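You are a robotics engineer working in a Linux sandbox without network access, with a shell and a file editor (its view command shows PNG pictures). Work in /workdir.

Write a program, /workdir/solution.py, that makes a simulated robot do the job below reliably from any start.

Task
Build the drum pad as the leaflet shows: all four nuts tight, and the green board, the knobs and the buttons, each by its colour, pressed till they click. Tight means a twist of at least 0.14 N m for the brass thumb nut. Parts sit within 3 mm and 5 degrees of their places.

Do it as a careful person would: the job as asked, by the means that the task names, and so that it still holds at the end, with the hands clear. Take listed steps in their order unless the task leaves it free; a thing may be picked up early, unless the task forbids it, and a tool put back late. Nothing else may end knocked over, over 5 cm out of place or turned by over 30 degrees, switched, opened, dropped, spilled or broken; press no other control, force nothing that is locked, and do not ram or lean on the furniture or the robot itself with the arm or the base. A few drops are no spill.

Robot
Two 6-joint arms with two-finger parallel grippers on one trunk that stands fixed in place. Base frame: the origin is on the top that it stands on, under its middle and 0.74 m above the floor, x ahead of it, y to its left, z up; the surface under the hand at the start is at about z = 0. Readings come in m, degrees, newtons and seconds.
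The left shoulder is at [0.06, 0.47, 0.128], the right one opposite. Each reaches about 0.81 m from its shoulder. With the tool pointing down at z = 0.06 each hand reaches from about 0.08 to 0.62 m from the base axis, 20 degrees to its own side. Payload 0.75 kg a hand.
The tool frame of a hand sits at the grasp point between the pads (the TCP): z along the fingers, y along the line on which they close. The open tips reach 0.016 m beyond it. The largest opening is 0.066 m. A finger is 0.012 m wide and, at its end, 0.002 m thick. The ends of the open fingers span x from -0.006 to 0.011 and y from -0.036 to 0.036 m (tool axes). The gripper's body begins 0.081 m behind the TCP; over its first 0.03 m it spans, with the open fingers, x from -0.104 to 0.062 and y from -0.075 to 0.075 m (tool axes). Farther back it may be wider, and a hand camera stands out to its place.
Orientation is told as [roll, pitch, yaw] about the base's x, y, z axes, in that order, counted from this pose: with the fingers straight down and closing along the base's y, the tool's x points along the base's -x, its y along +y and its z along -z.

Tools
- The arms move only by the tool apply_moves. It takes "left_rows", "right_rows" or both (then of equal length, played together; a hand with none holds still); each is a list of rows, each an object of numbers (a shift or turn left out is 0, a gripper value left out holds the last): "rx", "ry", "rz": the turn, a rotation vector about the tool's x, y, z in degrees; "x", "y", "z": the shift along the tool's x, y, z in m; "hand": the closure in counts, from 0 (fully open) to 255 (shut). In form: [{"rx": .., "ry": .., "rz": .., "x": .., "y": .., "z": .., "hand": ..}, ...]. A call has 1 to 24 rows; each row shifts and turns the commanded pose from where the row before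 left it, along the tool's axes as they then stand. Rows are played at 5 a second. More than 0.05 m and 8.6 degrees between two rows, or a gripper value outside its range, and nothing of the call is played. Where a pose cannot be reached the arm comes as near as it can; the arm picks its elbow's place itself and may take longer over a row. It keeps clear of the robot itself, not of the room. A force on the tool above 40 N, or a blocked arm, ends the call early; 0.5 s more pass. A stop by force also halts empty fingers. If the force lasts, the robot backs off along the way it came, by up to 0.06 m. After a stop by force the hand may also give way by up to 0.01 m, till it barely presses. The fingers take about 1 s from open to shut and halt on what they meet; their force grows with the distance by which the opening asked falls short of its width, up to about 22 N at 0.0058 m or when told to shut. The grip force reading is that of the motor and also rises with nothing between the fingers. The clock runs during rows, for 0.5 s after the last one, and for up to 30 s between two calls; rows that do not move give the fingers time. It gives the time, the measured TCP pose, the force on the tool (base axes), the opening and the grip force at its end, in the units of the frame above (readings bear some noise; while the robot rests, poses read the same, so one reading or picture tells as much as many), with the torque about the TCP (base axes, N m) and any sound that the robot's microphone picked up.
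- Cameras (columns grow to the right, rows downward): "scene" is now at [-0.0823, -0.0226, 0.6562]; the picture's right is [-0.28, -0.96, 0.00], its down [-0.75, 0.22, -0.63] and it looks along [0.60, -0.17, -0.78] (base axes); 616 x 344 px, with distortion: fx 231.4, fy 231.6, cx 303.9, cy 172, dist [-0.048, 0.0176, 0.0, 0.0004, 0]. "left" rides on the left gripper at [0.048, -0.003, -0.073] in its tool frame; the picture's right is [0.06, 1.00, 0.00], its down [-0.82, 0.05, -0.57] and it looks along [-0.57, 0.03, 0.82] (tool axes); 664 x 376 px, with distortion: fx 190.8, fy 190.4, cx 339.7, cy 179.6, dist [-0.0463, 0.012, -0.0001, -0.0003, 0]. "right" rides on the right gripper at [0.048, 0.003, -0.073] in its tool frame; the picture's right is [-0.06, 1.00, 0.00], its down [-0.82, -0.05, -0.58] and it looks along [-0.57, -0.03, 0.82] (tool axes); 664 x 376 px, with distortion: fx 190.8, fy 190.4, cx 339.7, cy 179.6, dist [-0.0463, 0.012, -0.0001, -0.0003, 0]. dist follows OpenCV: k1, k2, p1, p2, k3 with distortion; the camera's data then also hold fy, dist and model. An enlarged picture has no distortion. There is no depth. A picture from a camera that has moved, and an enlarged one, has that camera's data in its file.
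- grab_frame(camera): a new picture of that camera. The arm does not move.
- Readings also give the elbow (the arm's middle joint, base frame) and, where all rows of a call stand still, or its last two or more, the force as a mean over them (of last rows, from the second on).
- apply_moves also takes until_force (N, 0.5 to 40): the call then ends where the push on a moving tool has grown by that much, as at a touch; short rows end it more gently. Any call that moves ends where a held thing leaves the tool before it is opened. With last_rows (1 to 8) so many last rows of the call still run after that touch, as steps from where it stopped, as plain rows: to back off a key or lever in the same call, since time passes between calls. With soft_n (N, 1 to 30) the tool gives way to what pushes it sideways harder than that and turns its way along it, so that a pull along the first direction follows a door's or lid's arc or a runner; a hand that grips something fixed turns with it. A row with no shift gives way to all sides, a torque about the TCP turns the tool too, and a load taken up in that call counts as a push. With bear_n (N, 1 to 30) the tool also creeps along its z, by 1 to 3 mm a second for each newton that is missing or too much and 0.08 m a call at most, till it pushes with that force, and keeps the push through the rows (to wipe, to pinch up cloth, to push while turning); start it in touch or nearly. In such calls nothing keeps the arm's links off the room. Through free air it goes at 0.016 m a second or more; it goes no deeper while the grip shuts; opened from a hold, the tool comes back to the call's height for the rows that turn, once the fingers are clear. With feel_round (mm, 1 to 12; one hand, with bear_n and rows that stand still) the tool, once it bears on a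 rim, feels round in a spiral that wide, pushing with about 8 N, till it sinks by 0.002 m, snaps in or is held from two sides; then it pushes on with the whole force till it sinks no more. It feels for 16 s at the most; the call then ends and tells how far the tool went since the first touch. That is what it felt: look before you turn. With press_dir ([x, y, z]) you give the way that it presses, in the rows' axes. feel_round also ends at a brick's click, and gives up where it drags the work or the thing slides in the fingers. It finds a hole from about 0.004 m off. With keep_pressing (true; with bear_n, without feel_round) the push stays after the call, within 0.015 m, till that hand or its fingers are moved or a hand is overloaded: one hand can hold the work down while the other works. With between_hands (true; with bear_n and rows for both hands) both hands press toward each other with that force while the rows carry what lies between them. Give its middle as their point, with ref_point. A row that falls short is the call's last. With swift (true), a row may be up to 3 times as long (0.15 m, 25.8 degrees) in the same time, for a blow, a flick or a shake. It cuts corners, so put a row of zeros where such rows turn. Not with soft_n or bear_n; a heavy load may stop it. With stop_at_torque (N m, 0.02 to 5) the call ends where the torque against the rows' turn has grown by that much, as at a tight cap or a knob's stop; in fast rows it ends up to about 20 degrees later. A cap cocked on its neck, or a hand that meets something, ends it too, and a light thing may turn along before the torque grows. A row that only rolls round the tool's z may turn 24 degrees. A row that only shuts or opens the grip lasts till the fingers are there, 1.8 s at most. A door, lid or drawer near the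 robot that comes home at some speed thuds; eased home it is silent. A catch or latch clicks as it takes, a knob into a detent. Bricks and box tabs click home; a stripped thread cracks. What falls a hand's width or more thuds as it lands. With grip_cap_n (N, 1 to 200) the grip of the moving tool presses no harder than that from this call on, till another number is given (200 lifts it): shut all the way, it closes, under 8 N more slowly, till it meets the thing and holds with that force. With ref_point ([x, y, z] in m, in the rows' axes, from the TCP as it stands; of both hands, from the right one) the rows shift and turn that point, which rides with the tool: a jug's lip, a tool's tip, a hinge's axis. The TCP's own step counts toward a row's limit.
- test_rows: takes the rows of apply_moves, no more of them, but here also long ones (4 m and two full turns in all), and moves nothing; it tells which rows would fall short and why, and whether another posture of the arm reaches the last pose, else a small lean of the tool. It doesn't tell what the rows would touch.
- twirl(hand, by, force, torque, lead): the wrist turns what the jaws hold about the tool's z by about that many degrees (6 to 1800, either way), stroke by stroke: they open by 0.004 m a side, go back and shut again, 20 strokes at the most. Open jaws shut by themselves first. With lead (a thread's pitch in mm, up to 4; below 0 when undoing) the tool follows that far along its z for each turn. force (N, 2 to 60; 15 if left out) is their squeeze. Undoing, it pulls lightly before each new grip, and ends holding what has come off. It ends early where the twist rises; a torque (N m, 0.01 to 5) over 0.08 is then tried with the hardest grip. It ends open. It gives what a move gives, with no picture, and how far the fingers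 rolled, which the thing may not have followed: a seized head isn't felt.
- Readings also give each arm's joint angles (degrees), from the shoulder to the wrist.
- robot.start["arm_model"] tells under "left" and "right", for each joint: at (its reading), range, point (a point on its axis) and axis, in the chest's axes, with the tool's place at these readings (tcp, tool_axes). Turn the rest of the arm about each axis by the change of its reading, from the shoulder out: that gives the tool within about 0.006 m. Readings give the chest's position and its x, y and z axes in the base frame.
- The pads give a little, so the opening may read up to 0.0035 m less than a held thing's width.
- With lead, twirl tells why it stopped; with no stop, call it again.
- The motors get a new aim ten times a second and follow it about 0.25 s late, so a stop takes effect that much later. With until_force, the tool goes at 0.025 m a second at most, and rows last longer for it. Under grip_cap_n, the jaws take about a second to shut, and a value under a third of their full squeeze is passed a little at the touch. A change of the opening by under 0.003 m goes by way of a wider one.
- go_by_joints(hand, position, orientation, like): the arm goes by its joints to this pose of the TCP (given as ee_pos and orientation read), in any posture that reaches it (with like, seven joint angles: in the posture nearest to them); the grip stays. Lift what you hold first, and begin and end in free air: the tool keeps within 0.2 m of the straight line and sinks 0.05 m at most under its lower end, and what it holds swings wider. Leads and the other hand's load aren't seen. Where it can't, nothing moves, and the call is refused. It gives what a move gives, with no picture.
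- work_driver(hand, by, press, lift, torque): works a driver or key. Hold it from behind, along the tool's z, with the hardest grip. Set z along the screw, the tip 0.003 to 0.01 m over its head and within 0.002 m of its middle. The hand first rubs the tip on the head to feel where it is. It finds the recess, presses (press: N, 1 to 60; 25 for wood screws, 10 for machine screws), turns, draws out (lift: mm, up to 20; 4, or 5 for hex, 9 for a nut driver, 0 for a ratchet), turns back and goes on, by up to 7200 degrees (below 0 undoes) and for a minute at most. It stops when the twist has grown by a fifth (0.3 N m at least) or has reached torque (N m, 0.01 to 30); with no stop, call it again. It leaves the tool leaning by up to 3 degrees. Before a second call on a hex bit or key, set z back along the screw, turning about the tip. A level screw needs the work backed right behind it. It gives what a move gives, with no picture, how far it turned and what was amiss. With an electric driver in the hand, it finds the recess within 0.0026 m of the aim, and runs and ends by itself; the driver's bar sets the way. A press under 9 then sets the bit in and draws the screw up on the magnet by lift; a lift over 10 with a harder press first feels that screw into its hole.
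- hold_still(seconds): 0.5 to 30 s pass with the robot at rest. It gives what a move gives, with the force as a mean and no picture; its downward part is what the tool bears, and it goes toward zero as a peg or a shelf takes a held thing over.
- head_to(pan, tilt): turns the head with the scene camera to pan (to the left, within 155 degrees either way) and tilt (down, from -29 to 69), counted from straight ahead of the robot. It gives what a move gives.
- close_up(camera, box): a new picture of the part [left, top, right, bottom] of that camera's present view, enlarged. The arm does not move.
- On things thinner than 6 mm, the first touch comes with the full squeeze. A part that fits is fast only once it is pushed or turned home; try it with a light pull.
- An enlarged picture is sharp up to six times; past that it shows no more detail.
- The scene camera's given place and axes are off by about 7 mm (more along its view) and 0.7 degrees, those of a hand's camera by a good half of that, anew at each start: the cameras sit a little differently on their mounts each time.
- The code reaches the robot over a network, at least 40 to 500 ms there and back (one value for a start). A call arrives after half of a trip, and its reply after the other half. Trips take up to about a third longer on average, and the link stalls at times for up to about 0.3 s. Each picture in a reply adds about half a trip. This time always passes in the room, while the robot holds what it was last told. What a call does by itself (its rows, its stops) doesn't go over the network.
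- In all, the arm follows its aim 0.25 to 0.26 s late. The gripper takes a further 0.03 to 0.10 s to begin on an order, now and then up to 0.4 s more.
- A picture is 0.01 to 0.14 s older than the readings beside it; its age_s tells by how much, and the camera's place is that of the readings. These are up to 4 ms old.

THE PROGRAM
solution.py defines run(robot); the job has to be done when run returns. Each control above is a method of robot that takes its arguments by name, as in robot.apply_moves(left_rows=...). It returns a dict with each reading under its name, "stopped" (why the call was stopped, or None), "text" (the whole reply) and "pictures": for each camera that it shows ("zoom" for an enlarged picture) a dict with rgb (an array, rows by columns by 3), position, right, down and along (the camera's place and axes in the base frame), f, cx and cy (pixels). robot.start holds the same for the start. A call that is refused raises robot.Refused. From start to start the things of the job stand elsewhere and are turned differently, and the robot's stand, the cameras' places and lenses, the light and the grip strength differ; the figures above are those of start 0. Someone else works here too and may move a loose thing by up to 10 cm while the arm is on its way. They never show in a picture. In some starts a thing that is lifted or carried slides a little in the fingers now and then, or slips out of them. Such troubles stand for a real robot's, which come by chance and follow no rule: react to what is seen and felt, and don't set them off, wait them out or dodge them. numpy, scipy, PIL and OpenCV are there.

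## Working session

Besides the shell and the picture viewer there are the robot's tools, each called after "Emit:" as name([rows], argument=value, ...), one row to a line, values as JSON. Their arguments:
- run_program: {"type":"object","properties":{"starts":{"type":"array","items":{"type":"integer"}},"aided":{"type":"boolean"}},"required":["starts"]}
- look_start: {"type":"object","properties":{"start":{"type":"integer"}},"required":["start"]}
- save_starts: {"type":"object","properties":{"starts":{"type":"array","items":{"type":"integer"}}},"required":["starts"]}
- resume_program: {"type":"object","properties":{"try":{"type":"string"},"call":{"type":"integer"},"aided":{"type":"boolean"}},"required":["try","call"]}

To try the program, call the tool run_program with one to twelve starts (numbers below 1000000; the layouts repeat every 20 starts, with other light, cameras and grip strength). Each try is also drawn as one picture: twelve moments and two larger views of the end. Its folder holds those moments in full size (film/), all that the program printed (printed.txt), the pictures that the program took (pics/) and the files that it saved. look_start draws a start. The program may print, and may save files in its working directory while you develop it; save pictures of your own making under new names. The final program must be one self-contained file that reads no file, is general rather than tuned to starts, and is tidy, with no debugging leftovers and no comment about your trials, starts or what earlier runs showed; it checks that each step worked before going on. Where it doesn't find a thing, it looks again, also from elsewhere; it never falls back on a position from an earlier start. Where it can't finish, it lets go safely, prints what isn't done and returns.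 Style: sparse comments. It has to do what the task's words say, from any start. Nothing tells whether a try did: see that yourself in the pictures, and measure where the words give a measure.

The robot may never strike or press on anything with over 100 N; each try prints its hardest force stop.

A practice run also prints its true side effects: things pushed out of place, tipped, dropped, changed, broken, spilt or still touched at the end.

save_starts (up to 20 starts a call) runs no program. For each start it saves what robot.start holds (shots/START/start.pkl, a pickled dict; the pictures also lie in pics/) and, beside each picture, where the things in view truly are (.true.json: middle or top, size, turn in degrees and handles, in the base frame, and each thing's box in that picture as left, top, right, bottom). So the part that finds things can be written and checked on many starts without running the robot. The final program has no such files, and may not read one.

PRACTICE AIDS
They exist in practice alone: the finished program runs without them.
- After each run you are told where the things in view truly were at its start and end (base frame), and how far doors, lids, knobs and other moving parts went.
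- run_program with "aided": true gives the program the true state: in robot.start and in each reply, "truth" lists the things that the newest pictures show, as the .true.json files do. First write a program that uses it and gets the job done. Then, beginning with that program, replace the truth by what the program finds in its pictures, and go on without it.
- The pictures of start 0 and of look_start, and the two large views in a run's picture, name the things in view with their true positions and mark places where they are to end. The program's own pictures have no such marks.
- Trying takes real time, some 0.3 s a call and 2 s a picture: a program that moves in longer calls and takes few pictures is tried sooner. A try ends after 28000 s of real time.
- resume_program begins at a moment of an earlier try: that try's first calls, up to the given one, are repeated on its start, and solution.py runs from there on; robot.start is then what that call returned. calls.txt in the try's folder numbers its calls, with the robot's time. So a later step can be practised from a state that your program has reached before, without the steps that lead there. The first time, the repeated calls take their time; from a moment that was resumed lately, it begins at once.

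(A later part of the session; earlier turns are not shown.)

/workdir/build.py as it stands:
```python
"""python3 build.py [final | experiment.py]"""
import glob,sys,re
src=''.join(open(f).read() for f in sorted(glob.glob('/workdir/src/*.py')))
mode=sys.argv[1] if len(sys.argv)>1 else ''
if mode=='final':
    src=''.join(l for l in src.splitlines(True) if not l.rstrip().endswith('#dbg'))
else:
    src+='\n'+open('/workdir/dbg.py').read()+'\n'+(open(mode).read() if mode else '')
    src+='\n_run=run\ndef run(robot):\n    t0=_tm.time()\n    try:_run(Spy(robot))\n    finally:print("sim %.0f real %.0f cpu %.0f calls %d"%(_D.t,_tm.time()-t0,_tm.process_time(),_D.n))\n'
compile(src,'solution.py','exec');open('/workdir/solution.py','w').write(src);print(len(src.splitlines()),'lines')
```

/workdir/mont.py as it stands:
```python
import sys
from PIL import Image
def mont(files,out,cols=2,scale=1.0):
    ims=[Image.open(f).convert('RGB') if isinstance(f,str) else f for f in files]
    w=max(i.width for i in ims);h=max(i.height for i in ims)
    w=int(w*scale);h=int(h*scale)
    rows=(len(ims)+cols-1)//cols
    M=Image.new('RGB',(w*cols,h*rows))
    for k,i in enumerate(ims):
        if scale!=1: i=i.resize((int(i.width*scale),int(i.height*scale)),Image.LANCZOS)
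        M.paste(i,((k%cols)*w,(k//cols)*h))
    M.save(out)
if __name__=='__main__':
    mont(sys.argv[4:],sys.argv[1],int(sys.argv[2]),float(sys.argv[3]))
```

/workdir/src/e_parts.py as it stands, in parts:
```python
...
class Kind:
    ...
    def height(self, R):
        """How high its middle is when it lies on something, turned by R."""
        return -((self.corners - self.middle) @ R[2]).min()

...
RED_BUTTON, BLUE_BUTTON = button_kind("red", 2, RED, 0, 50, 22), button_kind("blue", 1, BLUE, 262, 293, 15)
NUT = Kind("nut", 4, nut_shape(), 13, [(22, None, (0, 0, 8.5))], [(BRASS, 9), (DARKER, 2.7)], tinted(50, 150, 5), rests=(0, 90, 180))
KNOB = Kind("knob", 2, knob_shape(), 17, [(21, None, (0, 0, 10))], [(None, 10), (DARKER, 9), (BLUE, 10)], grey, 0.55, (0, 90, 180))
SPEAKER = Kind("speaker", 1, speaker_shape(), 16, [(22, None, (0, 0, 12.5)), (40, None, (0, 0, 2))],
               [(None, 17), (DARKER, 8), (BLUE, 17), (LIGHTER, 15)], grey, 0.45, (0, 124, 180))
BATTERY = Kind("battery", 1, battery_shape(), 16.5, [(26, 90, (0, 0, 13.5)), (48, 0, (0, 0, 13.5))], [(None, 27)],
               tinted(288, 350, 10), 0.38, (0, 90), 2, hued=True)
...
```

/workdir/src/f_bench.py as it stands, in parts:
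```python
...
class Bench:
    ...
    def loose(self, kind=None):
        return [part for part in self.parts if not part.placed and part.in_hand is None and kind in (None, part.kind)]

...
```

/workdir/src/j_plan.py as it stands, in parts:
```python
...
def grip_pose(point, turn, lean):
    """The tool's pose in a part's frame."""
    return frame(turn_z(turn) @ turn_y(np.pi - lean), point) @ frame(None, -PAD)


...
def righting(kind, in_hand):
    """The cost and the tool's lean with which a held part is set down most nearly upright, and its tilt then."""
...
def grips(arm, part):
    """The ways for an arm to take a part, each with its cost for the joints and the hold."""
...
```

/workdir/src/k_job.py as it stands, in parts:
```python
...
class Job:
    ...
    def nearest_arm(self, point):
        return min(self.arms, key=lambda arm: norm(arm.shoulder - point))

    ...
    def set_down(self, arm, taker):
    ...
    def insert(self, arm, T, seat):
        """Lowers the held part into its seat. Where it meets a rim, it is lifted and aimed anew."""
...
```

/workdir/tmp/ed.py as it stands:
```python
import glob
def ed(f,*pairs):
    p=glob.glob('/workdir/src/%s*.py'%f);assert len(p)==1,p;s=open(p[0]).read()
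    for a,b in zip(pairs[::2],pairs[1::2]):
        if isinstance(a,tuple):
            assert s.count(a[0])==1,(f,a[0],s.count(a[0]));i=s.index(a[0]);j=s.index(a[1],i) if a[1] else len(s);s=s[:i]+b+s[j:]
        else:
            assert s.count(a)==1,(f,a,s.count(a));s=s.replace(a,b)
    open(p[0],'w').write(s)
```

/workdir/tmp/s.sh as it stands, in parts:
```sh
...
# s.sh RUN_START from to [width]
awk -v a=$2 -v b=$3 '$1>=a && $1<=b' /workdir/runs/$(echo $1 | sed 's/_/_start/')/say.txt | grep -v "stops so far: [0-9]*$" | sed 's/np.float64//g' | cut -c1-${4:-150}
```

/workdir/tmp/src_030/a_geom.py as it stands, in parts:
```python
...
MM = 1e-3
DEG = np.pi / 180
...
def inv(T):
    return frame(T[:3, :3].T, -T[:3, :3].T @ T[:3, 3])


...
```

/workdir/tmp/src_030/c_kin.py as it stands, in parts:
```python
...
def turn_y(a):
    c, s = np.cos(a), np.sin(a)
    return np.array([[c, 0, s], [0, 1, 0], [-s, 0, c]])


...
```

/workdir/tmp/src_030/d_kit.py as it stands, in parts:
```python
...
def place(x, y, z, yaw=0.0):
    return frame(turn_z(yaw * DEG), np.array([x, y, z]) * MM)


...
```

```bash
cd /workdir; grep "examine\|grip\|hold\|way down\|closed" runs/032_start172/say.txt | head -24 | cut -c1-160; cat > tmp/q8.py <<'E'
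import sys;sys.path.insert(0,'/workdir')
from dev import *
for kind in (SPEAKER,RED_BUTTON,NUT,KNOB,BATTERY):
    print(kind.name,[(t,round(kind.height(turn_y(t*DEG))/MM,1)) for t in range(0,181,10)])
    k=len(kind.grips)-1 if kind is SPEAKER else 0
    w,turn,pt=kind.grips[k]
    print([(l,round(r[0],1),round(r[1]/DEG),round(r[2]/DEG)) for l in range(-180,180,10) for r in [righting(kind,inv(grip_pose(pt,(turn or 0)*DEG,l*DEG)))]])
E
python3 tmp/q8.py | sed 's/np.float64//g; s/[()]//g' | cut -c1-900
```

```text
90 145 grip speaker 2.07 ('right', 0, 20, np.float64(0.0), np.float64(0.3), 0.012) [56.8 34.3 87.6 -22.7 55.9 81.3]
93 149 examine speaker 0.00 [10.6 -177.0 17.3] 0.52 ERR[-29.4 8.0 0.3] tilt 0/180 foot 9 True
96 154 examine speaker 0.59 [40.4 -184.3 17.3] 179.98 ERR[0.4 0.7 0.3] tilt 179/180 foot 9 True
96 154 grip speaker 50.23 ('right', 1, -165, np.float64(0.0), np.float64(47.4), 0.012) [46.1 32.3 89.5 -2.1 45.9 7.8]
98 162 closed 38.30 [0.1 -0.2 0.0 -0.2 -0.1 0.2]
100 163 hold 0.59 0.61 [0.1 -0.2 1.5 -0.1 0.3 0.0] [5.8 -0.2 23.7] 38.30 ERR[-0.3 -0.1 -0.8] tilt 179/180 foot 46
100 163 way down 0.64 12.00 176.73 [15.7 -299.3 36.5] [35.8 18.7 109.4 0.2 42.4 0.3]
106 174 grip speaker 49.82 ('right', 1, -165, np.float64(-0.0), np.float64(47.4), 0.012) [36.7 19.2 109.0 -2.2 42.9 9.9]
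109 178 examine speaker 0.63 [15.1 -299.8 16.9] 179.98 ERR[0.1 -0.8 -0.1] tilt 179/180 foot 9 True
109 178 grip speaker 49.65 ('right', 1, -170, np.float64(0.0), np.float64(47.5), 0.012) [36.6 19.9 107.7 -2.0 45.0 10.9]
111 186 closed 38.20 [-0.5 0.4 0.2 -0.1 -0.0 0.2]
113 188 hold 0.61 0.61 [-0.1 -0.3 1.3 -0.1 0.1 0.0] [4.5 -0.3 23.9] 38.20 ERR[-0.2 0.1 -1.7] tilt 179/180 foot 48
113 188 way down 0.42 12.00 178.11 [15.0 -299.8 36.3] [35.8 18.7 109.6 0.3 42.3 0.3]
119 197 grip speaker 49.59 ('right', 1, -170, np.float64(0.0), np.float64(47.5), 0.012) [35.7 19.3 108.8 -0.1 43.5 2.0]
122 201 examine speaker 0.63 [16.3 -301.2 17.0] 179.98 ERR[0.3 -0.2 -0.0] tilt 179/180 foot 9 True
122 201 grip speaker 49.86 ('right', 1, -165, np.float64(0.0), np.float64(47.4), 0.012) [36.8 17.6 111.9 -3.7 38.2 12.1]
125 210 closed 38.30 [0.0 0.1 -0.7 -0.2 0.1 0.3]
127 212 hold 0.60 0.60 [-0.3 -0.2 1.0 -0.1 0.1 0.0] [5.2 -0.1 22.5] 38.30 ERR[0.5 -0.4 -1.7] tilt 179/180 foot 48
127 212 way down 0.41 12.00 177.10 [15.6 -299.5 35.1] [35.8 19.0 109.5 0.3 42.1 0.3]
133 222 grip speaker 49.48 ('right', 1, -165, np.float64(-0.0), np.float64(47.4), 0.012) [35.7 19.0 109.3 0.2 42.3 0.8]
136 226 examine speaker 0.63 [15.8 -300.7 17.1] 179.98 ERR[-0.2 -0.7 0.1] tilt 179/180 foot 9 True
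136 226 grip speaker 49.91 ('right', 1, -165, np.float64(0.0), np.float64(47.4), 0.012) [37.0 17.6 111.9 -4.0 38.3 13.2]
139 236 closed 38.20 [0.5 -0.4 -1.3 -0.2 0.1 0.2]
141 237 hold 0.61 0.59 [-0.7 0.0 1.5 -0.1 0.1 0.0] [4.9 0.0 22.3] 38.20 ERR[-0.3 -0.3 -1.1] tilt 179/180 foot 49
speaker [0, 7.8, 10, 11.2, 20, 14.1, 30, 16.7, 40, 18.7, 50, 20.2, 60, 21.0, 70, 21.2, 80, 20.8, 90, 19.8, 100, 18.5, 110, 16.6, 120, 14.2, 130, 13.0, 140, 12.5, 150, 11.7, 160, 10.6, 170, 9.1, 180, 8.0]
[-180, 15.5, -3, 177, -170, 15.5, 12, 178, -160, 15.5, 18, 178, -150, 15.6, 27, 177, -140, 16.3, 36, 178, -130, 16.8, 42, 178, -120, 17.8, 45, 177, -110, 22.0, 45, 178, -100, inf, 0, 0, -90, inf, 0, 0, -80, inf, 0, 0, -70, inf, 0, 0, -60, 6.4, -33, 0, -50, 3.7, -33, 1, -40, 1.6, -30, 1, -30, 0.7, -24, 0, -20, 0.3, -18, 1, -10, 0.1, -9, 1, 0, 0.0, 0, 0, 10, 0.1, 9, 1, 20, 0.1, 21, 1, 30, 0.2, 27, 0, 40, 0.6, 36, 1, 50, 1.6, 42, 1, 60, 2.9, 45, 0, 70, 5.5, 45, 1, 80, inf, 0, 0, 90, inf, 0, 0, 100, inf, 0, 0, 110, inf, 0, 0, 120, 20.8, -33, 177, 130, 18.5, -33, 178, 140, 17.5, -33, 178, 150, 16.4, -27, 177, 160, 15.7, -15, 178, 170, 15.6, -12, 178]
red button [0, 13.8, 10, 15.4, 20, 16.5, 30, 17.0, 40, 17.1, 50, 16.6, 60, 15.7, 70, 14.8, 80, 13.8, 90, 14.4, 100, 15.7, 110, 16.5, 120, 16.8, 130, 16.6, 140, 16.2, 150, 16.0, 160, 15.3, 170, 14.2, 180, 14.0]
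[-180, 15.5, -12, 174, -170, 15.3, 24, 172, -160, 15.3, 6, 172, -150, 15.4, 18, 174, -140, 13.4, -33, 80, -130, 10.5, -33, 79, -120, 8.7, -33, 78, -110, 7.7, -24, 80, -100, 7.2, -18, 79, -90, 6.9, -12, 78, -80, 7.0, 0, 80, -70, 6.9, 9, 79, -60, 6.8, 18, 78, -50, 3.7, -33, 1, -40, 1.6, -30, 1, -30, 0.7, -24, 0, -20, 0.3, -18, 1, -10, 0.1, -9, 1, 0, 0.0, 0, 0, 10, 0.1, 9, 1, 20, 0.1, 21, 1, 30, 0.2, 27, 0, 40, 0.6, 36, 1, 50, 1.6, 42, 1, 60, 2.9, 45, 0, 70, 6.9, -9, 79, 80, 7.0, 0, 80, 90, 6.8, 12, 78, 100, 6.9, 21, 79, 110, 7.2, 27, 80, 120, 7.5, 36, 78, 130, 8.5, 42, 79, 140, 9.9, 45, 80, 150, 13.2, 45, 78, 160, 15.3, -6, 172, 170, 15.3, 3, 173]
nut [0, 6.4, 10, 7.2, 20, 7.9, 30, 8.3, 40, 8.5, 50, 9.3, 60, 10.1, 70, 10.5, 80, 10.7, 90, 10.5, 100, 11.3, 110, 11.8, 120, 11.9, 130, 11.6, 140, 11.0, 150, 10.1, 160, 8.8, 170, 7.3, 180, 6.5]
[-180, 15.7, 0, 180, -170, 15.6, 9, 179, -160, 15.7, 21, 179, -150, 15.9, 27, 180, -140, 16.2, 36, 179, -130, 9.6, -33, 88, -120, 8.6, -24, 90, -110, 8.0, -18, 89, -100, 7.9, -6, 88, -90, 7.9, 3, 90, -80, 7.8, 12, 89, -70, 8.0, 24, 88, -60, 6.4, -33, 0, -50, 3.7, -33, 1, -40, 1.6, -30, 1, -30, 0.7, -24, 0, -20, 0.3, -18, 1, -10, 0.1, -9, 1, 0, 0.0, 0, 0, 10, 0.1, 9, 1, 20, 0.1, 21, 1, 30, 0.2, 27, 0, 40, 0.6, 36, 1, 50, 1.6, 42, 1, 60, 2.9, 45, 0, 70, 5.5, 45, 1, 80, 7.9, -12, 89, 90, 7.9, -3, 90, 100, 7.9, 6, 88, 110, 7.8, 18, 89, 120, 8.0, 27, 90, 130, 8.4, 36, 88, 140, 9.3, 42, 89, 150, 10.8, 45, 90, 160, 15.9, -18, 179, 170, 15.7, -9, 179]
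knob [0, 8.4, 10, 10.0, 20, 11.4, 30, 12.4, 40, 13.0, 50, 13.2, 60, 13.1, 70, 12.5, 80, 11.5, 90, 10.2, 100, 11.2, 110, 11.8, 120, 12.1, 130, 12.0, 140, 11.8, 150, 11.3, 160, 10.5, 170, 9.3, 180, 8.5]
[-180, 15.5, -3, 177, -170, 15.4, 6, 176, -160, 15.5, 18, 178, -150, 15.6, 27, 177, -140, 11.4, -33, 89, -130, 9.5, -30, 91, -120, 8.6, -24, 90, -110, 8.0, -18, 89, -100, 8.0, -9, 91, -90, 7.9, 0, 90, -80, 7.8, 9, 89, -70, 8.0, 21, 91, -60, 6.4, -33, 0, -50, 3.7, -33, 1, -40, 1.6, -30, 1, -30, 0.7, -24, 0, -20, 0.3, -18, 1, -10, 0.1, -9, 1, 0, 0.0, 0, 0, 10, 0.1, 9, 1, 20, 0.1, 21, 1, 30, 0.2, 27, 0, 40, 0.6, 36, 1, 50, 1.6, 42, 1, 60, 2.9, 45, 0, 70, 5.5, 45, 1, 80, 7.8, -9, 89, 90, 7.9, 0, 90, 100, 7.9, 9, 91, 110, 7.8, 21, 89, 120, 8.0, 27, 90, 130, 8.5, 36, 91, 140, 9.3, 42, 89, 150, 10.8, 45, 90, 160, 15.7, -21, 176, 170, 15.6, -12, 178]
battery [0, 7.8, 10, 9.8, 20, 11.6, 30, 13.0, 40, 14.0, 50, 14.6, 60, 14.7, 70, 14.4, 80, 13.6, 90, 12.4, 100, 13.6, 110, 14.3, 120, 14.6, 130, 14.5, 140, 13.9, 150, 12.9, 160, 11.5, 170, 9.7, 180, 8.2]
[-180, 15.7, 0, 180, -170, 15.6, 9, 179, -160, 15.7, 21, 179, -150, 15.9, 27, 180, -140, 16.2, 36, 179, -130, 17.2, 42, 179, -120, 8.6, -24, 90, -110, 8.0, -18, 89, -100, 8.0, -9, 91, -90, 7.9, 0, 90, -80, 7.8, 9, 89, -70, 8.0, 21, 91, -60, 6.4, -33, 0, -50, 3.7, -33, 1, -40, 1.6, -30, 1, -30, 0.7, -24, 0, -20, 0.3, -18, 1, -10, 0.1, -9, 1, 0, 0.0, 0, 0, 10, 0.1, 9, 1, 20, 0.1, 21, 1, 30, 0.2, 27, 0, 40, 0.6, 36, 1, 50, 1.6, 42, 1, 60, 2.9, 45, 0, 70, 5.5, 45, 1, 80, 7.8, -9, 89, 90, 7.9, 0, 90, 100, 7.9, 9, 91, 110, 7.8, 21, 89, 120, 8.0, 27, 90, 130, 8.5, 36, 91, 140, 9.4, 45, 89, 150, 16.4, -24, 180, 160, 15.9, -18, 179, 170, 15.7, -9, 179]
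```

```bash
cd /workdir; cd tmp; python3 - <<'E'
from ed import ed
ed('k_job',
"self.filled, self.clicked, self.done, self.mishaps = {}, set(), [], (Trouble, robot.Refused)",
"self.filled, self.clicked, self.done, self.detours = {}, set(), [], []\n        self.mishaps = (Trouble, robot.Refused)",
"""        for _ in range(10):
            if part not in self.bench.loose():
""","""        for _ in range(12 - self.detours.count(seat)):
            if part not in self.bench.loose():
""",
"""                else:
                    self.set_down(grip.arm, self.nearest_arm(seat.place[:3, 3]))
""","""                else:
                    self.detours.append(seat)
                    self.set_down(grip.arm, self.nearest_arm(seat.place[:3, 3]))
""")
E
cd ..; rm -f tmp/until; python3 build.py;  python3 tmp/mock.py 009_start18 | tail -1; df -h . | tail -1
```

```text
2308 lines
[] 1020.7000000000642 27.064411092
/dev/vda        252G   19G   63G  23% /
```

Emit:
run_program(starts=[212,213,214,215,216,217,218,219,220,221,222,223], aided=true)

```text
start 212: the program ran to its end; ended at 1663 s after 1060 calls; force stops 0; side effects: none; picture: runs/034_start212/film.png
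truly, at the start (base frame, m): block battery middle [0.411, -0.189, 0.017], turned -77.0 degrees; small loudspeaker middle [0.405, -0.088, 0.017], turned -91.0 degrees; top plate middle [0.34, 0.282, 0.029], turned -90.0 degrees; encoder board middle [0.475, -0.18, 0.038], turned -90.0 degrees; brass thumb nut middle [0.139, 0.127, 0.007], turned 55.0 degrees; brass thumb nut middle [0.141, -0.018, 0.007], turned 27.0 degrees; brass thumb nut middle [0.195, 0.005, 0.016], turned 5.0 degrees; brass thumb nut middle [0.227, -0.06, 0.016], turned 56.0 degrees; yellow arcade button middle [0.114, -0.21, 0.014], turned -119.0 degrees; green arcade button middle [0.281, -0.095, 0.023], turned -17.0 degrees; yellow arcade button middle [0.252, -0.23, 0.023], turned -66.0 degrees; red arcade button middle [0.279, -0.183, 0.023], turned -90.0 degrees; blue arcade button middle [0.229, -0.333, 0.014], turned 125.0 degrees; red arcade button middle [0.182, -0.085, 0.023], turned -89.0 degrees; encoder knob middle [0.343, -0.125, 0.018], turned -90.0 degrees; encoder knob middle [0.324, -0.186, 0.018], turned -173.0 degrees
truly, at the end (base frame, m): top plate middle [0.34, 0.05, 0.063], turned -89.0 degrees; brass thumb nut middle [0.405, 0.135, 0.064], turned -118.0 degrees; brass thumb nut middle [0.405, -0.035, 0.064], turned -25.0 degrees; brass thumb nut middle [0.275, 0.135, 0.064], turned 13.0 degrees; brass thumb nut middle [0.275, -0.035, 0.064], turned 15.0 degrees; yellow arcade button middle [0.334, 0.094, 0.056], turned 93.0 degrees; green arcade button middle [0.335, 0.05, 0.056], turned 28.0 degrees; yellow arcade button middle [0.335, 0.006, 0.056], turned -80.0 degrees; red arcade button middle [0.293, 0.005, 0.056], turned -77.0 degrees; blue arcade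 button middle [0.293, 0.049, 0.056], turned 137.0 degrees; red arcade button middle [0.292, 0.093, 0.056], turned -105.0 degrees; encoder knob middle [0.376, 0.102, 0.068], turned -65.0 degrees; encoder knob middle [0.376, -0.002, 0.068], turned -168.0 degrees; blue patch lead middle [0.345, 0.548, 0.012]; red patch lead middle [0.345, 0.508, 0.012]; orange patch lead middle [0.345, 0.588, 0.012]
back left nut: the back left nut doesn't go in
The drum pad is built.
sim 1663 real 3783 cpu 83 calls 1060

start 213: the program ran to its end; ended at 1674 s after 940 calls; force stops 0; side effects: none; picture: runs/034_start213/film.png
truly, at the start (base frame, m): block battery middle [0.502, -0.286, 0.017], turned -151.0 degrees; small loudspeaker middle [0.397, -0.124, 0.017], turned 5.0 degrees; top plate middle [0.34, 0.282, 0.029], turned -90.0 degrees; encoder board middle [0.475, -0.18, 0.038], turned -90.0 degrees; brass thumb nut middle [0.093, 0.097, 0.007], turned 136.0 degrees; brass thumb nut middle [0.18, 0.082, 0.016], turned -108.0 degrees; brass thumb nut middle [0.175, -0.011, 0.016], turned -87.0 degrees; brass thumb nut middle [0.212, -0.034, 0.016], turned -90.0 degrees; yellow arcade button middle [0.123, -0.16, 0.014], turned -10.0 degrees; green arcade button middle [0.279, -0.115, 0.023], turned -90.0 degrees; yellow arcade button middle [0.256, -0.334, 0.014], turned 41.0 degrees; red arcade button middle [0.275, -0.159, 0.023], turned 2.0 degrees; blue arcade button middle [0.184, -0.287, 0.023], turned 142.0 degrees; red arcade button middle [0.083, -0.043, 0.014], turned 26.0 degrees; encoder knob middle [0.333, -0.092, 0.018], turned 58.0 degrees; encoder knob middle [0.304, -0.222, 0.018], turned -49.0 degrees
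truly, at the end (base frame, m): top plate middle [0.341, 0.049, 0.063], turned -90.0 degrees; brass thumb nut middle [0.405, 0.135, 0.064], turned 149.0 degrees; brass thumb nut middle [0.275, 0.135, 0.064], turned -131.0 degrees; brass thumb nut middle [0.404, -0.035, 0.064], turned -151.0 degrees; brass thumb nut middle [0.274, -0.035, 0.064], turned -138.0 degrees; yellow arcade button middle [0.336, 0.093, 0.056], turned 48.0 degrees; green arcade button middle [0.336, 0.049, 0.056], turned -53.0 degrees; yellow arcade button middle [0.336, 0.005, 0.056], turned -60.0 degrees; red arcade button middle [0.294, 0.005, 0.056], turned -3.0 degrees; blue arcade button middle [0.294, 0.049, 0.056], turned 142.0 degrees; red arcade button middle [0.294, 0.093, 0.056], turned -81.0 degrees; encoder knob middle [0.376, 0.102, 0.068], turned 88.0 degrees; encoder knob middle [0.376, -0.002, 0.068], turned -39.0 degrees; blue patch lead middle [0.345, 0.548, 0.012]; red patch lead middle [0.345, 0.508, 0.012]; orange patch lead middle [0.345, 0.588, 0.012]
battery: the battery can't be reached
The drum pad is built.
sim 1674 real 3816 cpu 67 calls 940

start 214: the program ran to its end; ended at 1562 s after 869 calls; force stops 0; side effects: none; picture: runs/034_start214/film.png
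truly, at the start (base frame, m): block battery middle [0.364, -0.132, 0.017], turned -172.0 degrees; small loudspeaker middle [0.347, -0.26, 0.017], turned -85.0 degrees; top plate middle [0.34, 0.282, 0.029], turned -90.0 degrees; encoder board middle [0.491, -0.134, 0.038], turned 86.0 degrees; brass thumb nut middle [0.146, 0.179, 0.007], turned -96.0 degrees; brass thumb nut middle [0.211, 0.032, 0.016], turned -70.0 degrees; brass thumb nut middle [0.138, -0.08, 0.007], turned -4.0 degrees; brass thumb nut middle [0.174, -0.031, 0.016], turned 79.0 degrees; yellow arcade button middle [0.21, -0.23, 0.023], turned 110.0 degrees; green arcade button middle [0.289, -0.096, 0.023], turned -26.0 degrees; yellow arcade button middle [0.272, -0.265, 0.023], turned 171.0 degrees; red arcade button middle [0.267, -0.169, 0.023], turned -101.0 degrees; blue arcade button middle [0.111, -0.225, 0.014], turned 177.0 degrees; red arcade button middle [0.229, -0.083, 0.023], turned 169.0 degrees; encoder knob middle [0.37, -0.08, 0.018], turned -33.0 degrees; encoder knob middle [0.313, -0.169, 0.018], turned 106.0 degrees
truly, at the end (base frame, m): top plate middle [0.34, 0.049, 0.063], turned -90.0 degrees; brass thumb nut middle [0.405, 0.133, 0.064], turned -100.0 degrees; brass thumb nut middle [0.275, 0.135, 0.064], turned -77.0 degrees; brass thumb nut middle [0.273, -0.035, 0.064], turned -76.0 degrees; brass thumb nut middle [0.403, -0.037, 0.064], turned 15.0 degrees; yellow arcade button middle [0.335, 0.093, 0.056], turned 81.0 degrees; green arcade button middle [0.335, 0.049, 0.056], turned 4.0 degrees; yellow arcade button middle [0.334, 0.005, 0.056], turned 152.0 degrees; red arcade button middle [0.292, 0.005, 0.056], turned -101.0 degrees; blue arcade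 button middle [0.293, 0.049, 0.056], turned 161.0 degrees; red arcade button middle [0.293, 0.093, 0.056], turned 153.0 degrees; encoder knob middle [0.376, 0.101, 0.068], turned -49.0 degrees; encoder knob middle [0.374, -0.003, 0.068], turned 116.0 degrees; blue patch lead middle [0.345, 0.548, 0.012]; red patch lead middle [0.345, 0.508, 0.012]; orange patch lead middle [0.345, 0.588, 0.012]
green board: the fingers missed the board
loudspeaker: the loudspeaker isn't in its place
The drum pad is built.
sim 1562 real 3386 cpu 65 calls 869

start 215: the program ran to its end; ended at 1275 s after 854 calls; force stops 0; side effects: none; picture: runs/034_start215/film.png
truly, at the start (base frame, m): block battery middle [0.43, -0.24, 0.017], turned -91.0 degrees; small loudspeaker middle [0.153, -0.21, 0.013], turned -74.0 degrees; top plate middle [0.34, 0.282, 0.029], turned -90.0 degrees; encoder board middle [0.475, -0.18, 0.038], turned -90.0 degrees; brass thumb nut middle [0.224, 0.166, 0.016], turned -180.0 degrees; brass thumb nut middle [0.147, 0.015, 0.007], turned -28.0 degrees; brass thumb nut middle [0.199, -0.021, 0.016], turned 120.0 degrees; brass thumb nut middle [0.074, 0.068, 0.007], turned 14.0 degrees; yellow arcade button middle [0.215, -0.183, 0.023], turned -90.0 degrees; green arcade button middle [0.243, -0.127, 0.023], turned 54.0 degrees; yellow arcade button middle [0.298, -0.278, 0.023], turned 171.0 degrees; red arcade button middle [0.263, -0.209, 0.023], turned 39.0 degrees; blue arcade button middle [0.203, -0.271, 0.023], turned 174.0 degrees; red arcade button middle [0.101, -0.12, 0.014], turned 174.0 degrees; encoder knob middle [0.315, -0.084, 0.018], turned 89.0 degrees; encoder knob middle [0.329, -0.173, 0.018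], turned -40.0 degrees
truly, at the end (base frame, m): top plate middle [0.34, 0.051, 0.063], turned -90.0 degrees; brass thumb nut middle [0.405, 0.135, 0.064], turned 174.0 degrees; brass thumb nut middle [0.404, -0.035, 0.064], turned -125.0 degrees; brass thumb nut middle [0.274, -0.035, 0.064], turned 61.0 degrees; brass thumb nut middle [0.275, 0.135, 0.064], turned 65.0 degrees; yellow arcade button middle [0.335, 0.094, 0.056], turned -92.0 degrees; green arcade button middle [0.335, 0.05, 0.056], turned 97.0 degrees; yellow arcade button middle [0.335, 0.006, 0.056], turned -175.0 degrees; red arcade button middle [0.293, 0.006, 0.056], turned 51.0 degrees; blue arcade button middle [0.293, 0.05, 0.056], turned 174.0 degrees; red arcade button middle [0.293, 0.094, 0.056], turned 161.0 degrees; encoder knob middle [0.376, 0.102, 0.068], turned 73.0 degrees; encoder knob middle [0.375, -0.002, 0.068], turned -30.0 degrees; blue patch lead middle [0.345, 0.548, 0.012]; red patch lead middle [0.345, 0.508, 0.012]; blue t-shirt middle [0.327, -0.423, 0.034], its own corners (two of the hem, then the upper outer ends) [[0.327, -0.492, 0.002], [0.327, -0.436, 0.001], [0.421, -0.396, 0.001], [0.245, -0.483, 0.005]], the middle of its top edge [0.332, -0.332, 0.002], 21% lying open
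The drum pad is built.
sim 1275 real 2872 cpu 53 calls 854

start 216: the program ran to its end; ended at 1624 s after 911 calls; force stops 0; side effects: none; picture: runs/034_start216/film.png
truly, at the start (base frame, m): block battery middle [0.265, -0.304, 0.017], turned 27.0 degrees; small loudspeaker middle [0.519, -0.027, 0.017], turned 52.0 degrees; top plate middle [0.39, 0.232, 0.029], turned -90.0 degrees; encoder board middle [0.515, -0.286, 0.037], turned -88.0 degrees; brass thumb nut middle [0.231, 0.07, 0.016], turned -57.0 degrees; brass thumb nut middle [0.179, 0.11, 0.007], turned 168.0 degrees; brass thumb nut middle [0.207, -0.021, 0.011], turned -89.0 degrees; brass thumb nut middle [0.208, -0.141, 0.011], turned -87.0 degrees; yellow arcade button middle [0.13, -0.226, 0.014], turned 101.0 degrees; green arcade button middle [0.335, -0.186, 0.023], turned 24.0 degrees; yellow arcade button middle [0.329, -0.301, 0.023], turned -90.0 degrees; red arcade button middle [0.293, -0.254, 0.023], turned -90.0 degrees; blue arcade button middle [0.282, -0.393, 0.014], turned -51.0 degrees; red arcade button middle [0.182, -0.21, 0.014], turned -172.0 degrees; encoder knob middle [0.393, -0.175, 0.018], turned -90.0 degrees; encoder knob middle [0.403, -0.211, 0.018], turned 114.0 degrees
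truly, at the end (base frame, m): top plate middle [0.388, -0.001, 0.063], turned -91.0 degrees; brass thumb nut middle [0.324, 0.085, 0.064], turned -91.0 degrees; brass thumb nut middle [0.454, 0.083, 0.064], turned -157.0 degrees; brass thumb nut middle [0.451, -0.087, 0.064], turned 18.0 degrees; brass thumb nut middle [0.321, -0.085, 0.064], turned -176.0 degrees; yellow arcade button middle [0.383, 0.043, 0.056], turned 79.0 degrees; green arcade button middle [0.383, -0.001, 0.056], turned 4.0 degrees; yellow arcade button middle [0.382, -0.045, 0.056], turned -62.0 degrees; red arcade button middle [0.34, -0.045, 0.056], turned -80.0 degrees; blue arcade button middle [0.341, -0.001, 0.056], turned -9.0 degrees; red arcade button middle [0.341, 0.043, 0.056], turned -177.0 degrees; encoder knob middle [0.424, 0.05, 0.068], turned -121.0 degrees; encoder knob middle [0.422, -0.054, 0.068], turned 123.0 degrees; blue t-shirt middle [0.377, -0.473, 0.034], its own corners (two of the hem, then the upper outer ends) [[0.377, -0.542, 0.002], [0.377, -0.486, 0.001], [0.471, -0.446, 0.001], [0.295, -0.533, 0.005]], the middle of its top edge [0.382, -0.382, 0.002], 21% lying open; orange patch plug middle [0.262, 0.538, 0.014], turned -90.0 degrees; purple patch plug middle [0.262, 0.578, 0.014], turned -90.0 degrees
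The drum pad is built.
sim 1624 real 3505 cpu 62 calls 911

start 217: the program ran to its end; ended at 1465 s after 922 calls; force stops 0; side effects: none; picture: runs/034_start217/film.png
truly, at the start (base frame, m): block battery middle [0.374, -0.282, 0.017], turned 179.0 degrees; small loudspeaker middle [0.545, -0.348, 0.014], turned 43.0 degrees; top plate middle [0.39, 0.232, 0.029], turned -90.0 degrees; encoder board middle [0.525, -0.23, 0.038], turned -90.0 degrees; brass thumb nut middle [0.229, 0.103, 0.016], turned 41.0 degrees; brass thumb nut middle [0.143, 0.086, 0.007], turned -161.0 degrees; brass thumb nut middle [0.191, -0.041, 0.007], turned 166.0 degrees; brass thumb nut middle [0.105, -0.021, 0.007], turned 146.0 degrees; yellow arcade button middle [0.189, -0.207, 0.014], turned 79.0 degrees; green arcade button middle [0.326, -0.187, 0.023], turned -15.0 degrees; yellow arcade button middle [0.334, -0.356, 0.014], turned -180.0 degrees; red arcade button middle [0.329, -0.233, 0.023], turned -90.0 degrees; blue arcade button middle [0.108, -0.278, 0.014], turned -5.0 degrees; red arcade button middle [0.166, -0.151, 0.014], turned -164.0 degrees; encoder knob middle [0.388, -0.136, 0.018], turned -99.0 degrees; encoder knob middle [0.393, -0.245, 0.018], turned -90.0 degrees
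truly, at the end (base frame, m): top plate middle [0.389, 0.0, 0.063], turned -90.0 degrees; brass thumb nut middle [0.324, 0.085, 0.064], turned 20.0 degrees; brass thumb nut middle [0.454, 0.086, 0.064], turned -162.0 degrees; brass thumb nut middle [0.325, -0.085, 0.064], turned 118.0 degrees; brass thumb nut middle [0.455, -0.084, 0.064], turned 7.0 degrees; yellow arcade button middle [0.383, 0.044, 0.056], turned 61.0 degrees; green arcade button middle [0.384, 0.0, 0.056], turned -31.0 degrees; yellow arcade button middle [0.384, -0.044, 0.056], turned -95.0 degrees; red arcade button middle [0.342, -0.044, 0.056], turned -81.0 degrees; blue arcade button middle [0.342, 0.0, 0.056], turned -32.0 degrees; red arcade button middle [0.341, 0.044, 0.056], turned 83.0 degrees; encoder knob middle [0.425, 0.052, 0.068], turned -111.0 degrees; encoder knob middle [0.426, -0.052, 0.068], turned -81.0 degrees; blue t-shirt middle [0.376, -0.473, 0.032], its own corners (two of the hem, then the upper outer ends) [[0.377, -0.543, 0.002], [0.377, -0.486, 0.001], [0.471, -0.446, 0.001], [0.295, -0.533, 0.005]], the middle of its top edge [0.383, -0.382, 0.002], 21% lying open; orange patch plug middle [0.262, 0.538, 0.014], turned -90.0 degrees; purple patch plug middle [0.262, 0.578, 0.014], turned -90.0 degrees
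The drum pad is built.
sim 1465 real 3373 cpu 61 calls 922

start 218: the program ran to its end; ended at 1461 s after 921 calls; force stops 0; side effects: none; picture: runs/034_start218/film.png
truly, at the start (base frame, m): block battery middle [0.47, -0.102, 0.017], turned 87.0 degrees; small loudspeaker middle [0.466, -0.001, 0.017], turned -24.0 degrees; top plate middle [0.34, 0.232, 0.029], turned -90.0 degrees; encoder board middle [0.475, -0.23, 0.038], turned -90.0 degrees; brass thumb nut middle [0.099, 0.089, 0.007], turned -127.0 degrees; brass thumb nut middle [0.144, 0.073, 0.007], turned -156.0 degrees; brass thumb nut middle [0.148, -0.019, 0.007], turned -175.0 degrees; brass thumb nut middle [0.177, -0.082, 0.016], turned 139.0 degrees; yellow arcade button middle [0.118, -0.223, 0.014], turned 98.0 degrees; green arcade button middle [0.25, -0.163, 0.023], turned -105.0 degrees; yellow arcade button middle [0.279, -0.301, 0.023], turned -90.0 degrees; red arcade button middle [0.304, -0.254, 0.023], turned -126.0 degrees; blue arcade button middle [0.122, -0.285, 0.014], turned 153.0 degrees; red arcade button middle [0.118, -0.133, 0.014], turned 9.0 degrees; encoder knob middle [0.344, -0.134, 0.018], turned 21.0 degrees; encoder knob middle [0.351, -0.232, 0.018], turned 13.0 degrees
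truly, at the end (base frame, m): top plate middle [0.339, 0.0, 0.063], turned -89.0 degrees; brass thumb nut middle [0.404, 0.086, 0.064], turned -149.0 degrees; brass thumb nut middle [0.274, 0.086, 0.064], turned -176.0 degrees; brass thumb nut middle [0.404, -0.084, 0.064], turned 117.0 degrees; brass thumb nut middle [0.274, -0.084, 0.064], turned 108.0 degrees; yellow arcade button middle [0.334, 0.044, 0.056], turned -168.0 degrees; green arcade button middle [0.334, 0.0, 0.056], turned -140.0 degrees; yellow arcade button middle [0.335, -0.044, 0.056], turned -63.0 degrees; red arcade button middle [0.293, -0.044, 0.056], turned -115.0 degrees; blue arcade button middle [0.292, 0.0, 0.056], turned 121.0 degrees; red arcade button middle [0.292, 0.044, 0.056], turned -49.0 degrees; encoder knob middle [0.375, 0.053, 0.068], turned 33.0 degrees; encoder knob middle [0.376, -0.051, 0.068], turned 29.0 degrees; blue t-shirt middle [0.327, -0.473, 0.034], its own corners (two of the hem, then the upper outer ends) [[0.327, -0.542, 0.002], [0.327, -0.486, 0.001], [0.421, -0.446, 0.001], [0.245, -0.533, 0.005]], the middle of its top edge [0.332, -0.382, 0.002], 21% lying open; orange patch lead middle [0.345, 0.538, 0.012]; blue patch lead middle [0.345, 0.498, 0.012]
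The drum pad is built.
sim 1460 real 3490 cpu 79 calls 921

start 219: the program ran to its end; ended at 385 s after 229 calls; force stops 0; side effects: none; picture: runs/034_start219/film.png
truly, at the start (base frame, m): block battery middle [0.525, -0.338, 0.017], turned 137.0 degrees; small loudspeaker middle [0.63, -0.272, 0.008], turned -46.0 degrees; top plate middle [0.39, 0.232, 0.029], turned -90.0 degrees; encoder board middle [0.525, -0.23, 0.038], turned -90.0 degrees; brass thumb nut middle [0.202, 0.133, 0.007], turned 85.0 degrees; brass thumb nut middle [0.212, 0.02, 0.01], turned -94.0 degrees; brass thumb nut middle [0.149, -0.001, 0.007], turned -53.0 degrees; brass thumb nut middle [0.208, -0.029, 0.007], turned -179.0 degrees; yellow arcade button middle [0.147, -0.234, 0.014], turned -88.0 degrees; green arcade button middle [0.352, -0.163, 0.023], turned 95.0 degrees; yellow arcade button middle [0.281, -0.318, 0.023], turned -59.0 degrees; red arcade button middle [0.329, -0.233, 0.023], turned -90.0 degrees; blue arcade button middle [0.248, -0.4, 0.014], turned 128.0 degrees; red arcade button middle [0.23, -0.199, 0.023], turned 175.0 degrees; encoder knob middle [0.411, -0.198, 0.018], turned -57.0 degrees; encoder knob middle [0.417, -0.272, 0.018], turned 88.0 degrees
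truly, at the end (base frame, m): block battery middle [0.361, -0.038, 0.029], turned -90.0 degrees; small loudspeaker middle [0.36, 0.04, 0.029], turned 13.0 degrees; top plate middle [0.406, 0.23, 0.029], turned -92.0 degrees; encoder board middle [0.426, 0.0, 0.049], turned -90.0 degrees; brass thumb nut middle [0.202, 0.133, 0.007], turned 85.0 degrees; brass thumb nut middle [0.212, 0.019, 0.009], turned -94.0 degrees; brass thumb nut middle [0.149, -0.001, 0.007], turned -53.0 degrees; brass thumb nut middle [0.208, -0.029, 0.007], turned -179.0 degrees; yellow arcade button middle [0.147, -0.234, 0.014], turned -88.0 degrees; green arcade button middle [0.352, -0.163, 0.023], turned 95.0 degrees; yellow arcade button middle [0.281, -0.318, 0.023], turned -59.0 degrees; red arcade button middle [0.329, -0.233, 0.023], turned -90.0 degrees; blue arcade button middle [0.248, -0.4, 0.014], turned 128.0 degrees; red arcade button middle [0.23, -0.199, 0.023], turned 175.0 degrees; encoder knob middle [0.411, -0.198, 0.018], turned -57.0 degrees; encoder knob middle [0.417, -0.272, 0.018], turned 88.0 degrees
top plate: the fingers missed the plate
top plate: the fingers missed the plate
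top plate: the fingers missed the plate
top plate: the fingers missed the plate
top plate: the fingers missed the plate
top plate: the fingers missed the plate
top plate: the fingers missed the plate
Not done: top plate, back left nut, front left nut, front right nut, back right nut, left yellow button, middle green button, right yellow button, left red button, middle blue button, right red button, left knob, right knob
sim 385 real 793 cpu 68 calls 229

start 220: the program ran to its end; ended at 1260 s after 889 calls; force stops 0; side effects: none; picture: runs/034_start220/film.png
truly, at the start (base frame, m): block battery middle [0.54, -0.119, 0.017], turned 85.0 degrees; small loudspeaker middle [0.43, -0.215, 0.017], turned 41.0 degrees; top plate middle [0.39, 0.182, 0.029], turned -90.0 degrees; encoder board middle [0.525, -0.28, 0.038], turned -90.0 degrees; brass thumb nut middle [0.226, 0.07, 0.016], turned -115.0 degrees; brass thumb nut middle [0.213, -0.046, 0.01], turned 124.0 degrees; brass thumb nut middle [0.206, -0.098, 0.007], turned 29.0 degrees; brass thumb nut middle [0.26, -0.151, 0.016], turned -90.0 degrees; yellow arcade button middle [0.28, -0.264, 0.023], turned 2.0 degrees; green arcade button middle [0.329, -0.236, 0.023], turned 130.0 degrees; yellow arcade button middle [0.335, -0.385, 0.023], turned -18.0 degrees; red arcade button middle [0.329, -0.283, 0.023], turned -90.0 degrees; blue arcade button middle [0.261, -0.34, 0.023], turned -135.0 degrees; red arcade button middle [0.143, -0.109, 0.014], turned 98.0 degrees; encoder knob middle [0.375, -0.189, 0.018], turned 14.0 degrees; encoder knob middle [0.392, -0.318, 0.018], turned -20.0 degrees
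truly, at the end (base frame, m): top plate middle [0.389, -0.05, 0.063], turned -89.0 degrees; brass thumb nut middle [0.454, 0.035, 0.064], turned -131.0 degrees; brass thumb nut middle [0.324, 0.035, 0.064], turned -20.0 degrees; brass thumb nut middle [0.454, -0.135, 0.064], turned -6.0 degrees; brass thumb nut middle [0.324, -0.135, 0.064], turned -142.0 degrees; yellow arcade button middle [0.384, -0.094, 0.056], turned 4.0 degrees; green arcade button middle [0.384, -0.05, 0.056], turned 111.0 degrees; yellow arcade button middle [0.383, -0.006, 0.056], turned 12.0 degrees; red arcade button middle [0.341, -0.007, 0.056], turned -78.0 degrees; blue arcade button middle [0.342, -0.051, 0.056], turned -123.0 degrees; red arcade button middle [0.342, -0.095, 0.056], turned 54.0 degrees; encoder knob middle [0.426, -0.102, 0.068], turned 11.0 degrees; encoder knob middle [0.424, 0.002, 0.068], turned 4.0 degrees; blue t-shirt middle [0.377, -0.523, 0.034], its own corners (two of the hem, then the upper outer ends) [[0.377, -0.592, 0.002], [0.377, -0.536, 0.001], [0.471, -0.496, 0.001], [0.295, -0.583, 0.005]], the middle of its top edge [0.382, -0.432, 0.002], 21% lying open; purple patch plug middle [0.262, 0.528, 0.014], turned -90.0 degrees; orange patch plug middle [0.262, 0.488, 0.014], turned -90.0 degrees
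The drum pad is built.
sim 1260 real 3069 cpu 52 calls 889

start 221: the program ran to its end; ended at 1452 s after 1018 calls; force stops 0; side effects: none; picture: runs/034_start221/film.png
truly, at the start (base frame, m): block battery middle [0.34, -0.256, 0.017], turned 164.0 degrees; small loudspeaker middle [0.48, -0.089, 0.017], turned 20.0 degrees; top plate middle [0.34, 0.282, 0.029], turned -90.0 degrees; encoder board middle [0.511, -0.22, 0.034], turned -31.0 degrees; brass thumb nut middle [0.221, 0.118, 0.016], turned -63.0 degrees; brass thumb nut middle [0.124, 0.045, 0.007], turned -102.0 degrees; brass thumb nut middle [0.212, 0.022, 0.016], turned -90.0 degrees; brass thumb nut middle [0.143, -0.03, 0.007], turned -25.0 degrees; yellow arcade button middle [0.21, -0.15, 0.023], turned 57.0 degrees; green arcade button middle [0.3, -0.134, 0.023], turned -99.0 degrees; yellow arcade button middle [0.279, -0.251, 0.023], turned -90.0 degrees; red arcade button middle [0.279, -0.183, 0.023], turned -90.0 degrees; blue arcade button middle [0.233, -0.272, 0.023], turned 162.0 degrees; red arcade button middle [0.089, -0.128, 0.014], turned -156.0 degrees; encoder knob middle [0.371, -0.098, 0.018], turned -122.0 degrees; encoder knob middle [0.326, -0.199, 0.018], turned 101.0 degrees
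truly, at the end (base frame, m): top plate middle [0.34, 0.05, 0.063], turned -91.0 degrees; brass thumb nut middle [0.404, 0.135, 0.064], turned -91.0 degrees; brass thumb nut middle [0.274, 0.135, 0.064], turned -92.0 degrees; brass thumb nut middle [0.404, -0.035, 0.064], turned -141.0 degrees; brass thumb nut middle [0.274, -0.035, 0.064], turned -24.0 degrees; yellow arcade button middle [0.335, 0.094, 0.056], turned 43.0 degrees; green arcade button middle [0.335, 0.05, 0.056], turned -129.0 degrees; yellow arcade button middle [0.334, 0.006, 0.056], turned -80.0 degrees; red arcade button middle [0.292, 0.006, 0.056], turned -92.0 degrees; blue arcade button middle [0.293, 0.05, 0.056], turned 177.0 degrees; red arcade button middle [0.293, 0.094, 0.056], turned 172.0 degrees; encoder knob middle [0.375, 0.102, 0.068], turned -88.0 degrees; encoder knob middle [0.376, -0.002, 0.068], turned 112.0 degrees; blue t-shirt middle [0.327, -0.423, 0.034], its own corners (two of the hem, then the upper outer ends) [[0.327, -0.492, 0.002], [0.327, -0.436, 0.001], [0.421, -0.396, 0.001], [0.245, -0.483, 0.005]], the middle of its top edge [0.332, -0.332, 0.002], 21% lying open; blue patch lead middle [0.345, 0.548, 0.012]; red patch lead middle [0.345, 0.508, 0.012]
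back left nut: the fingers missed the nut
The drum pad is built.
sim 1452 real 3490 cpu 61 calls 1018

start 222: the program ran to its end; ended at 1257 s after 899 calls; force stops 0; side effects: none; picture: runs/034_start222/film.png
truly, at the start (base frame, m): block battery middle [0.577, -0.211, 0.008], turned -179.0 degrees; small loudspeaker middle [0.407, -0.094, 0.017], turned 53.0 degrees; top plate middle [0.34, 0.282, 0.029], turned -90.0 degrees; encoder board middle [0.475, -0.18, 0.038], turned -90.0 degrees; brass thumb nut middle [0.128, 0.128, 0.007], turned 83.0 degrees; brass thumb nut middle [0.141, 0.048, 0.007], turned -128.0 degrees; brass thumb nut middle [0.226, 0.0, 0.016], turned -5.0 degrees; brass thumb nut middle [0.209, -0.063, 0.016], turned 44.0 degrees; yellow arcade button middle [0.198, -0.222, 0.023], turned 28.0 degrees; green arcade button middle [0.285, -0.084, 0.023], turned 28.0 degrees; yellow arcade button middle [0.279, -0.251, 0.023], turned -90.0 degrees; red arcade button middle [0.279, -0.183, 0.023], turned -90.0 degrees; blue arcade button middle [0.209, -0.285, 0.023], turned -63.0 degrees; red arcade button middle [0.124, -0.16, 0.014], turned 9.0 degrees; encoder knob middle [0.343, -0.125, 0.018], turned -90.0 degrees; encoder knob middle [0.362, -0.212, 0.018], turned 60.0 degrees
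truly, at the end (base frame, m): top plate middle [0.341, 0.049, 0.063], turned -90.0 degrees; brass thumb nut middle [0.405, 0.135, 0.064], turned 86.0 degrees; brass thumb nut middle [0.275, 0.135, 0.064], turned -151.0 degrees; brass thumb nut middle [0.404, -0.035, 0.064], turned -40.0 degrees; brass thumb nut middle [0.274, -0.035, 0.064], turned 18.0 degrees; yellow arcade button middle [0.336, 0.093, 0.056], turned 27.0 degrees; green arcade button middle [0.336, 0.049, 0.056], turned 86.0 degrees; yellow arcade button middle [0.336, 0.005, 0.056], turned -79.0 degrees; red arcade button middle [0.294, 0.005, 0.056], turned -71.0 degrees; blue arcade button middle [0.294, 0.049, 0.056], turned -51.0 degrees; red arcade button middle [0.294, 0.093, 0.056], turned -54.0 degrees; encoder knob middle [0.376, 0.102, 0.068], turned -62.0 degrees; encoder knob middle [0.376, -0.002, 0.068], turned 70.0 degrees; blue patch lead middle [0.345, 0.548, 0.012]; red patch lead middle [0.345, 0.508, 0.012]; orange patch lead middle [0.345, 0.588, 0.012]
The drum pad is built.
sim 1257 real 2875 cpu 62 calls 899

start 223: the program ran to its end; ended at 1372 s after 873 calls; force stops 0; side effects: none; picture: runs/034_start223/film.png
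truly, at the start (base frame, m): block battery middle [0.1, -0.176, 0.008], turned 74.0 degrees; small loudspeaker middle [0.405, -0.318, 0.017], turned -106.0 degrees; top plate middle [0.39, 0.232, 0.029], turned -90.0 degrees; encoder board middle [0.507, -0.217, 0.038], turned 87.0 degrees; brass thumb nut middle [0.169, 0.05, 0.007], turned -84.0 degrees; brass thumb nut middle [0.262, 0.028, 0.016], turned -90.0 degrees; brass thumb nut middle [0.162, 0.007, 0.007], turned -129.0 degrees; brass thumb nut middle [0.188, -0.088, 0.007], turned 63.0 degrees; yellow arcade button middle [0.259, -0.217, 0.023], turned -82.0 degrees; green arcade button middle [0.315, -0.173, 0.023], turned -95.0 degrees; yellow arcade button middle [0.329, -0.301, 0.023], turned -90.0 degrees; red arcade button middle [0.329, -0.233, 0.023], turned -90.0 degrees; blue arcade button middle [0.268, -0.283, 0.023], turned -177.0 degrees; red arcade button middle [0.245, -0.155, 0.023], turned 38.0 degrees; encoder knob middle [0.43, -0.147, 0.018], turned 140.0 degrees; encoder knob middle [0.432, -0.209, 0.018], turned 140.0 degrees
truly, at the end (base frame, m): top plate middle [0.39, -0.001, 0.063], turned -90.0 degrees; brass thumb nut middle [0.455, 0.085, 0.064], turned -88.0 degrees; brass thumb nut middle [0.455, -0.085, 0.064], turned -152.0 degrees; brass thumb nut middle [0.325, 0.085, 0.064], turned -135.0 degrees; brass thumb nut middle [0.325, -0.085, 0.064], turned -118.0 degrees; yellow arcade button middle [0.385, 0.043, 0.056], turned -82.0 degrees; green arcade button middle [0.385, -0.001, 0.056], turned -123.0 degrees; yellow arcade button middle [0.385, -0.045, 0.056], turned -74.0 degrees; red arcade button middle [0.343, -0.045, 0.056], turned -86.0 degrees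; blue arcade button middle [0.343, -0.001, 0.056], turned -166.0 degrees; red arcade button middle [0.343, 0.043, 0.056], turned 39.0 degrees; encoder knob middle [0.426, 0.052, 0.068], turned 158.0 degrees; encoder knob middle [0.426, -0.052, 0.068], turned 156.0 degrees; blue t-shirt middle [0.377, -0.473, 0.034], its own corners (two of the hem, then the upper outer ends) [[0.377, -0.542, 0.002], [0.377, -0.486, 0.001], [0.471, -0.446, 0.001], [0.295, -0.533, 0.005]], the middle of its top edge [0.382, -0.382, 0.002], 21% lying open; orange patch plug middle [0.262, 0.538, 0.014], turned -90.0 degrees; purple patch plug middle [0.262, 0.578, 0.014], turned -90.0 degrees
battery: the battery slipped out
The drum pad is built.
sim 1372 real 3078 cpu 66 calls 873
```

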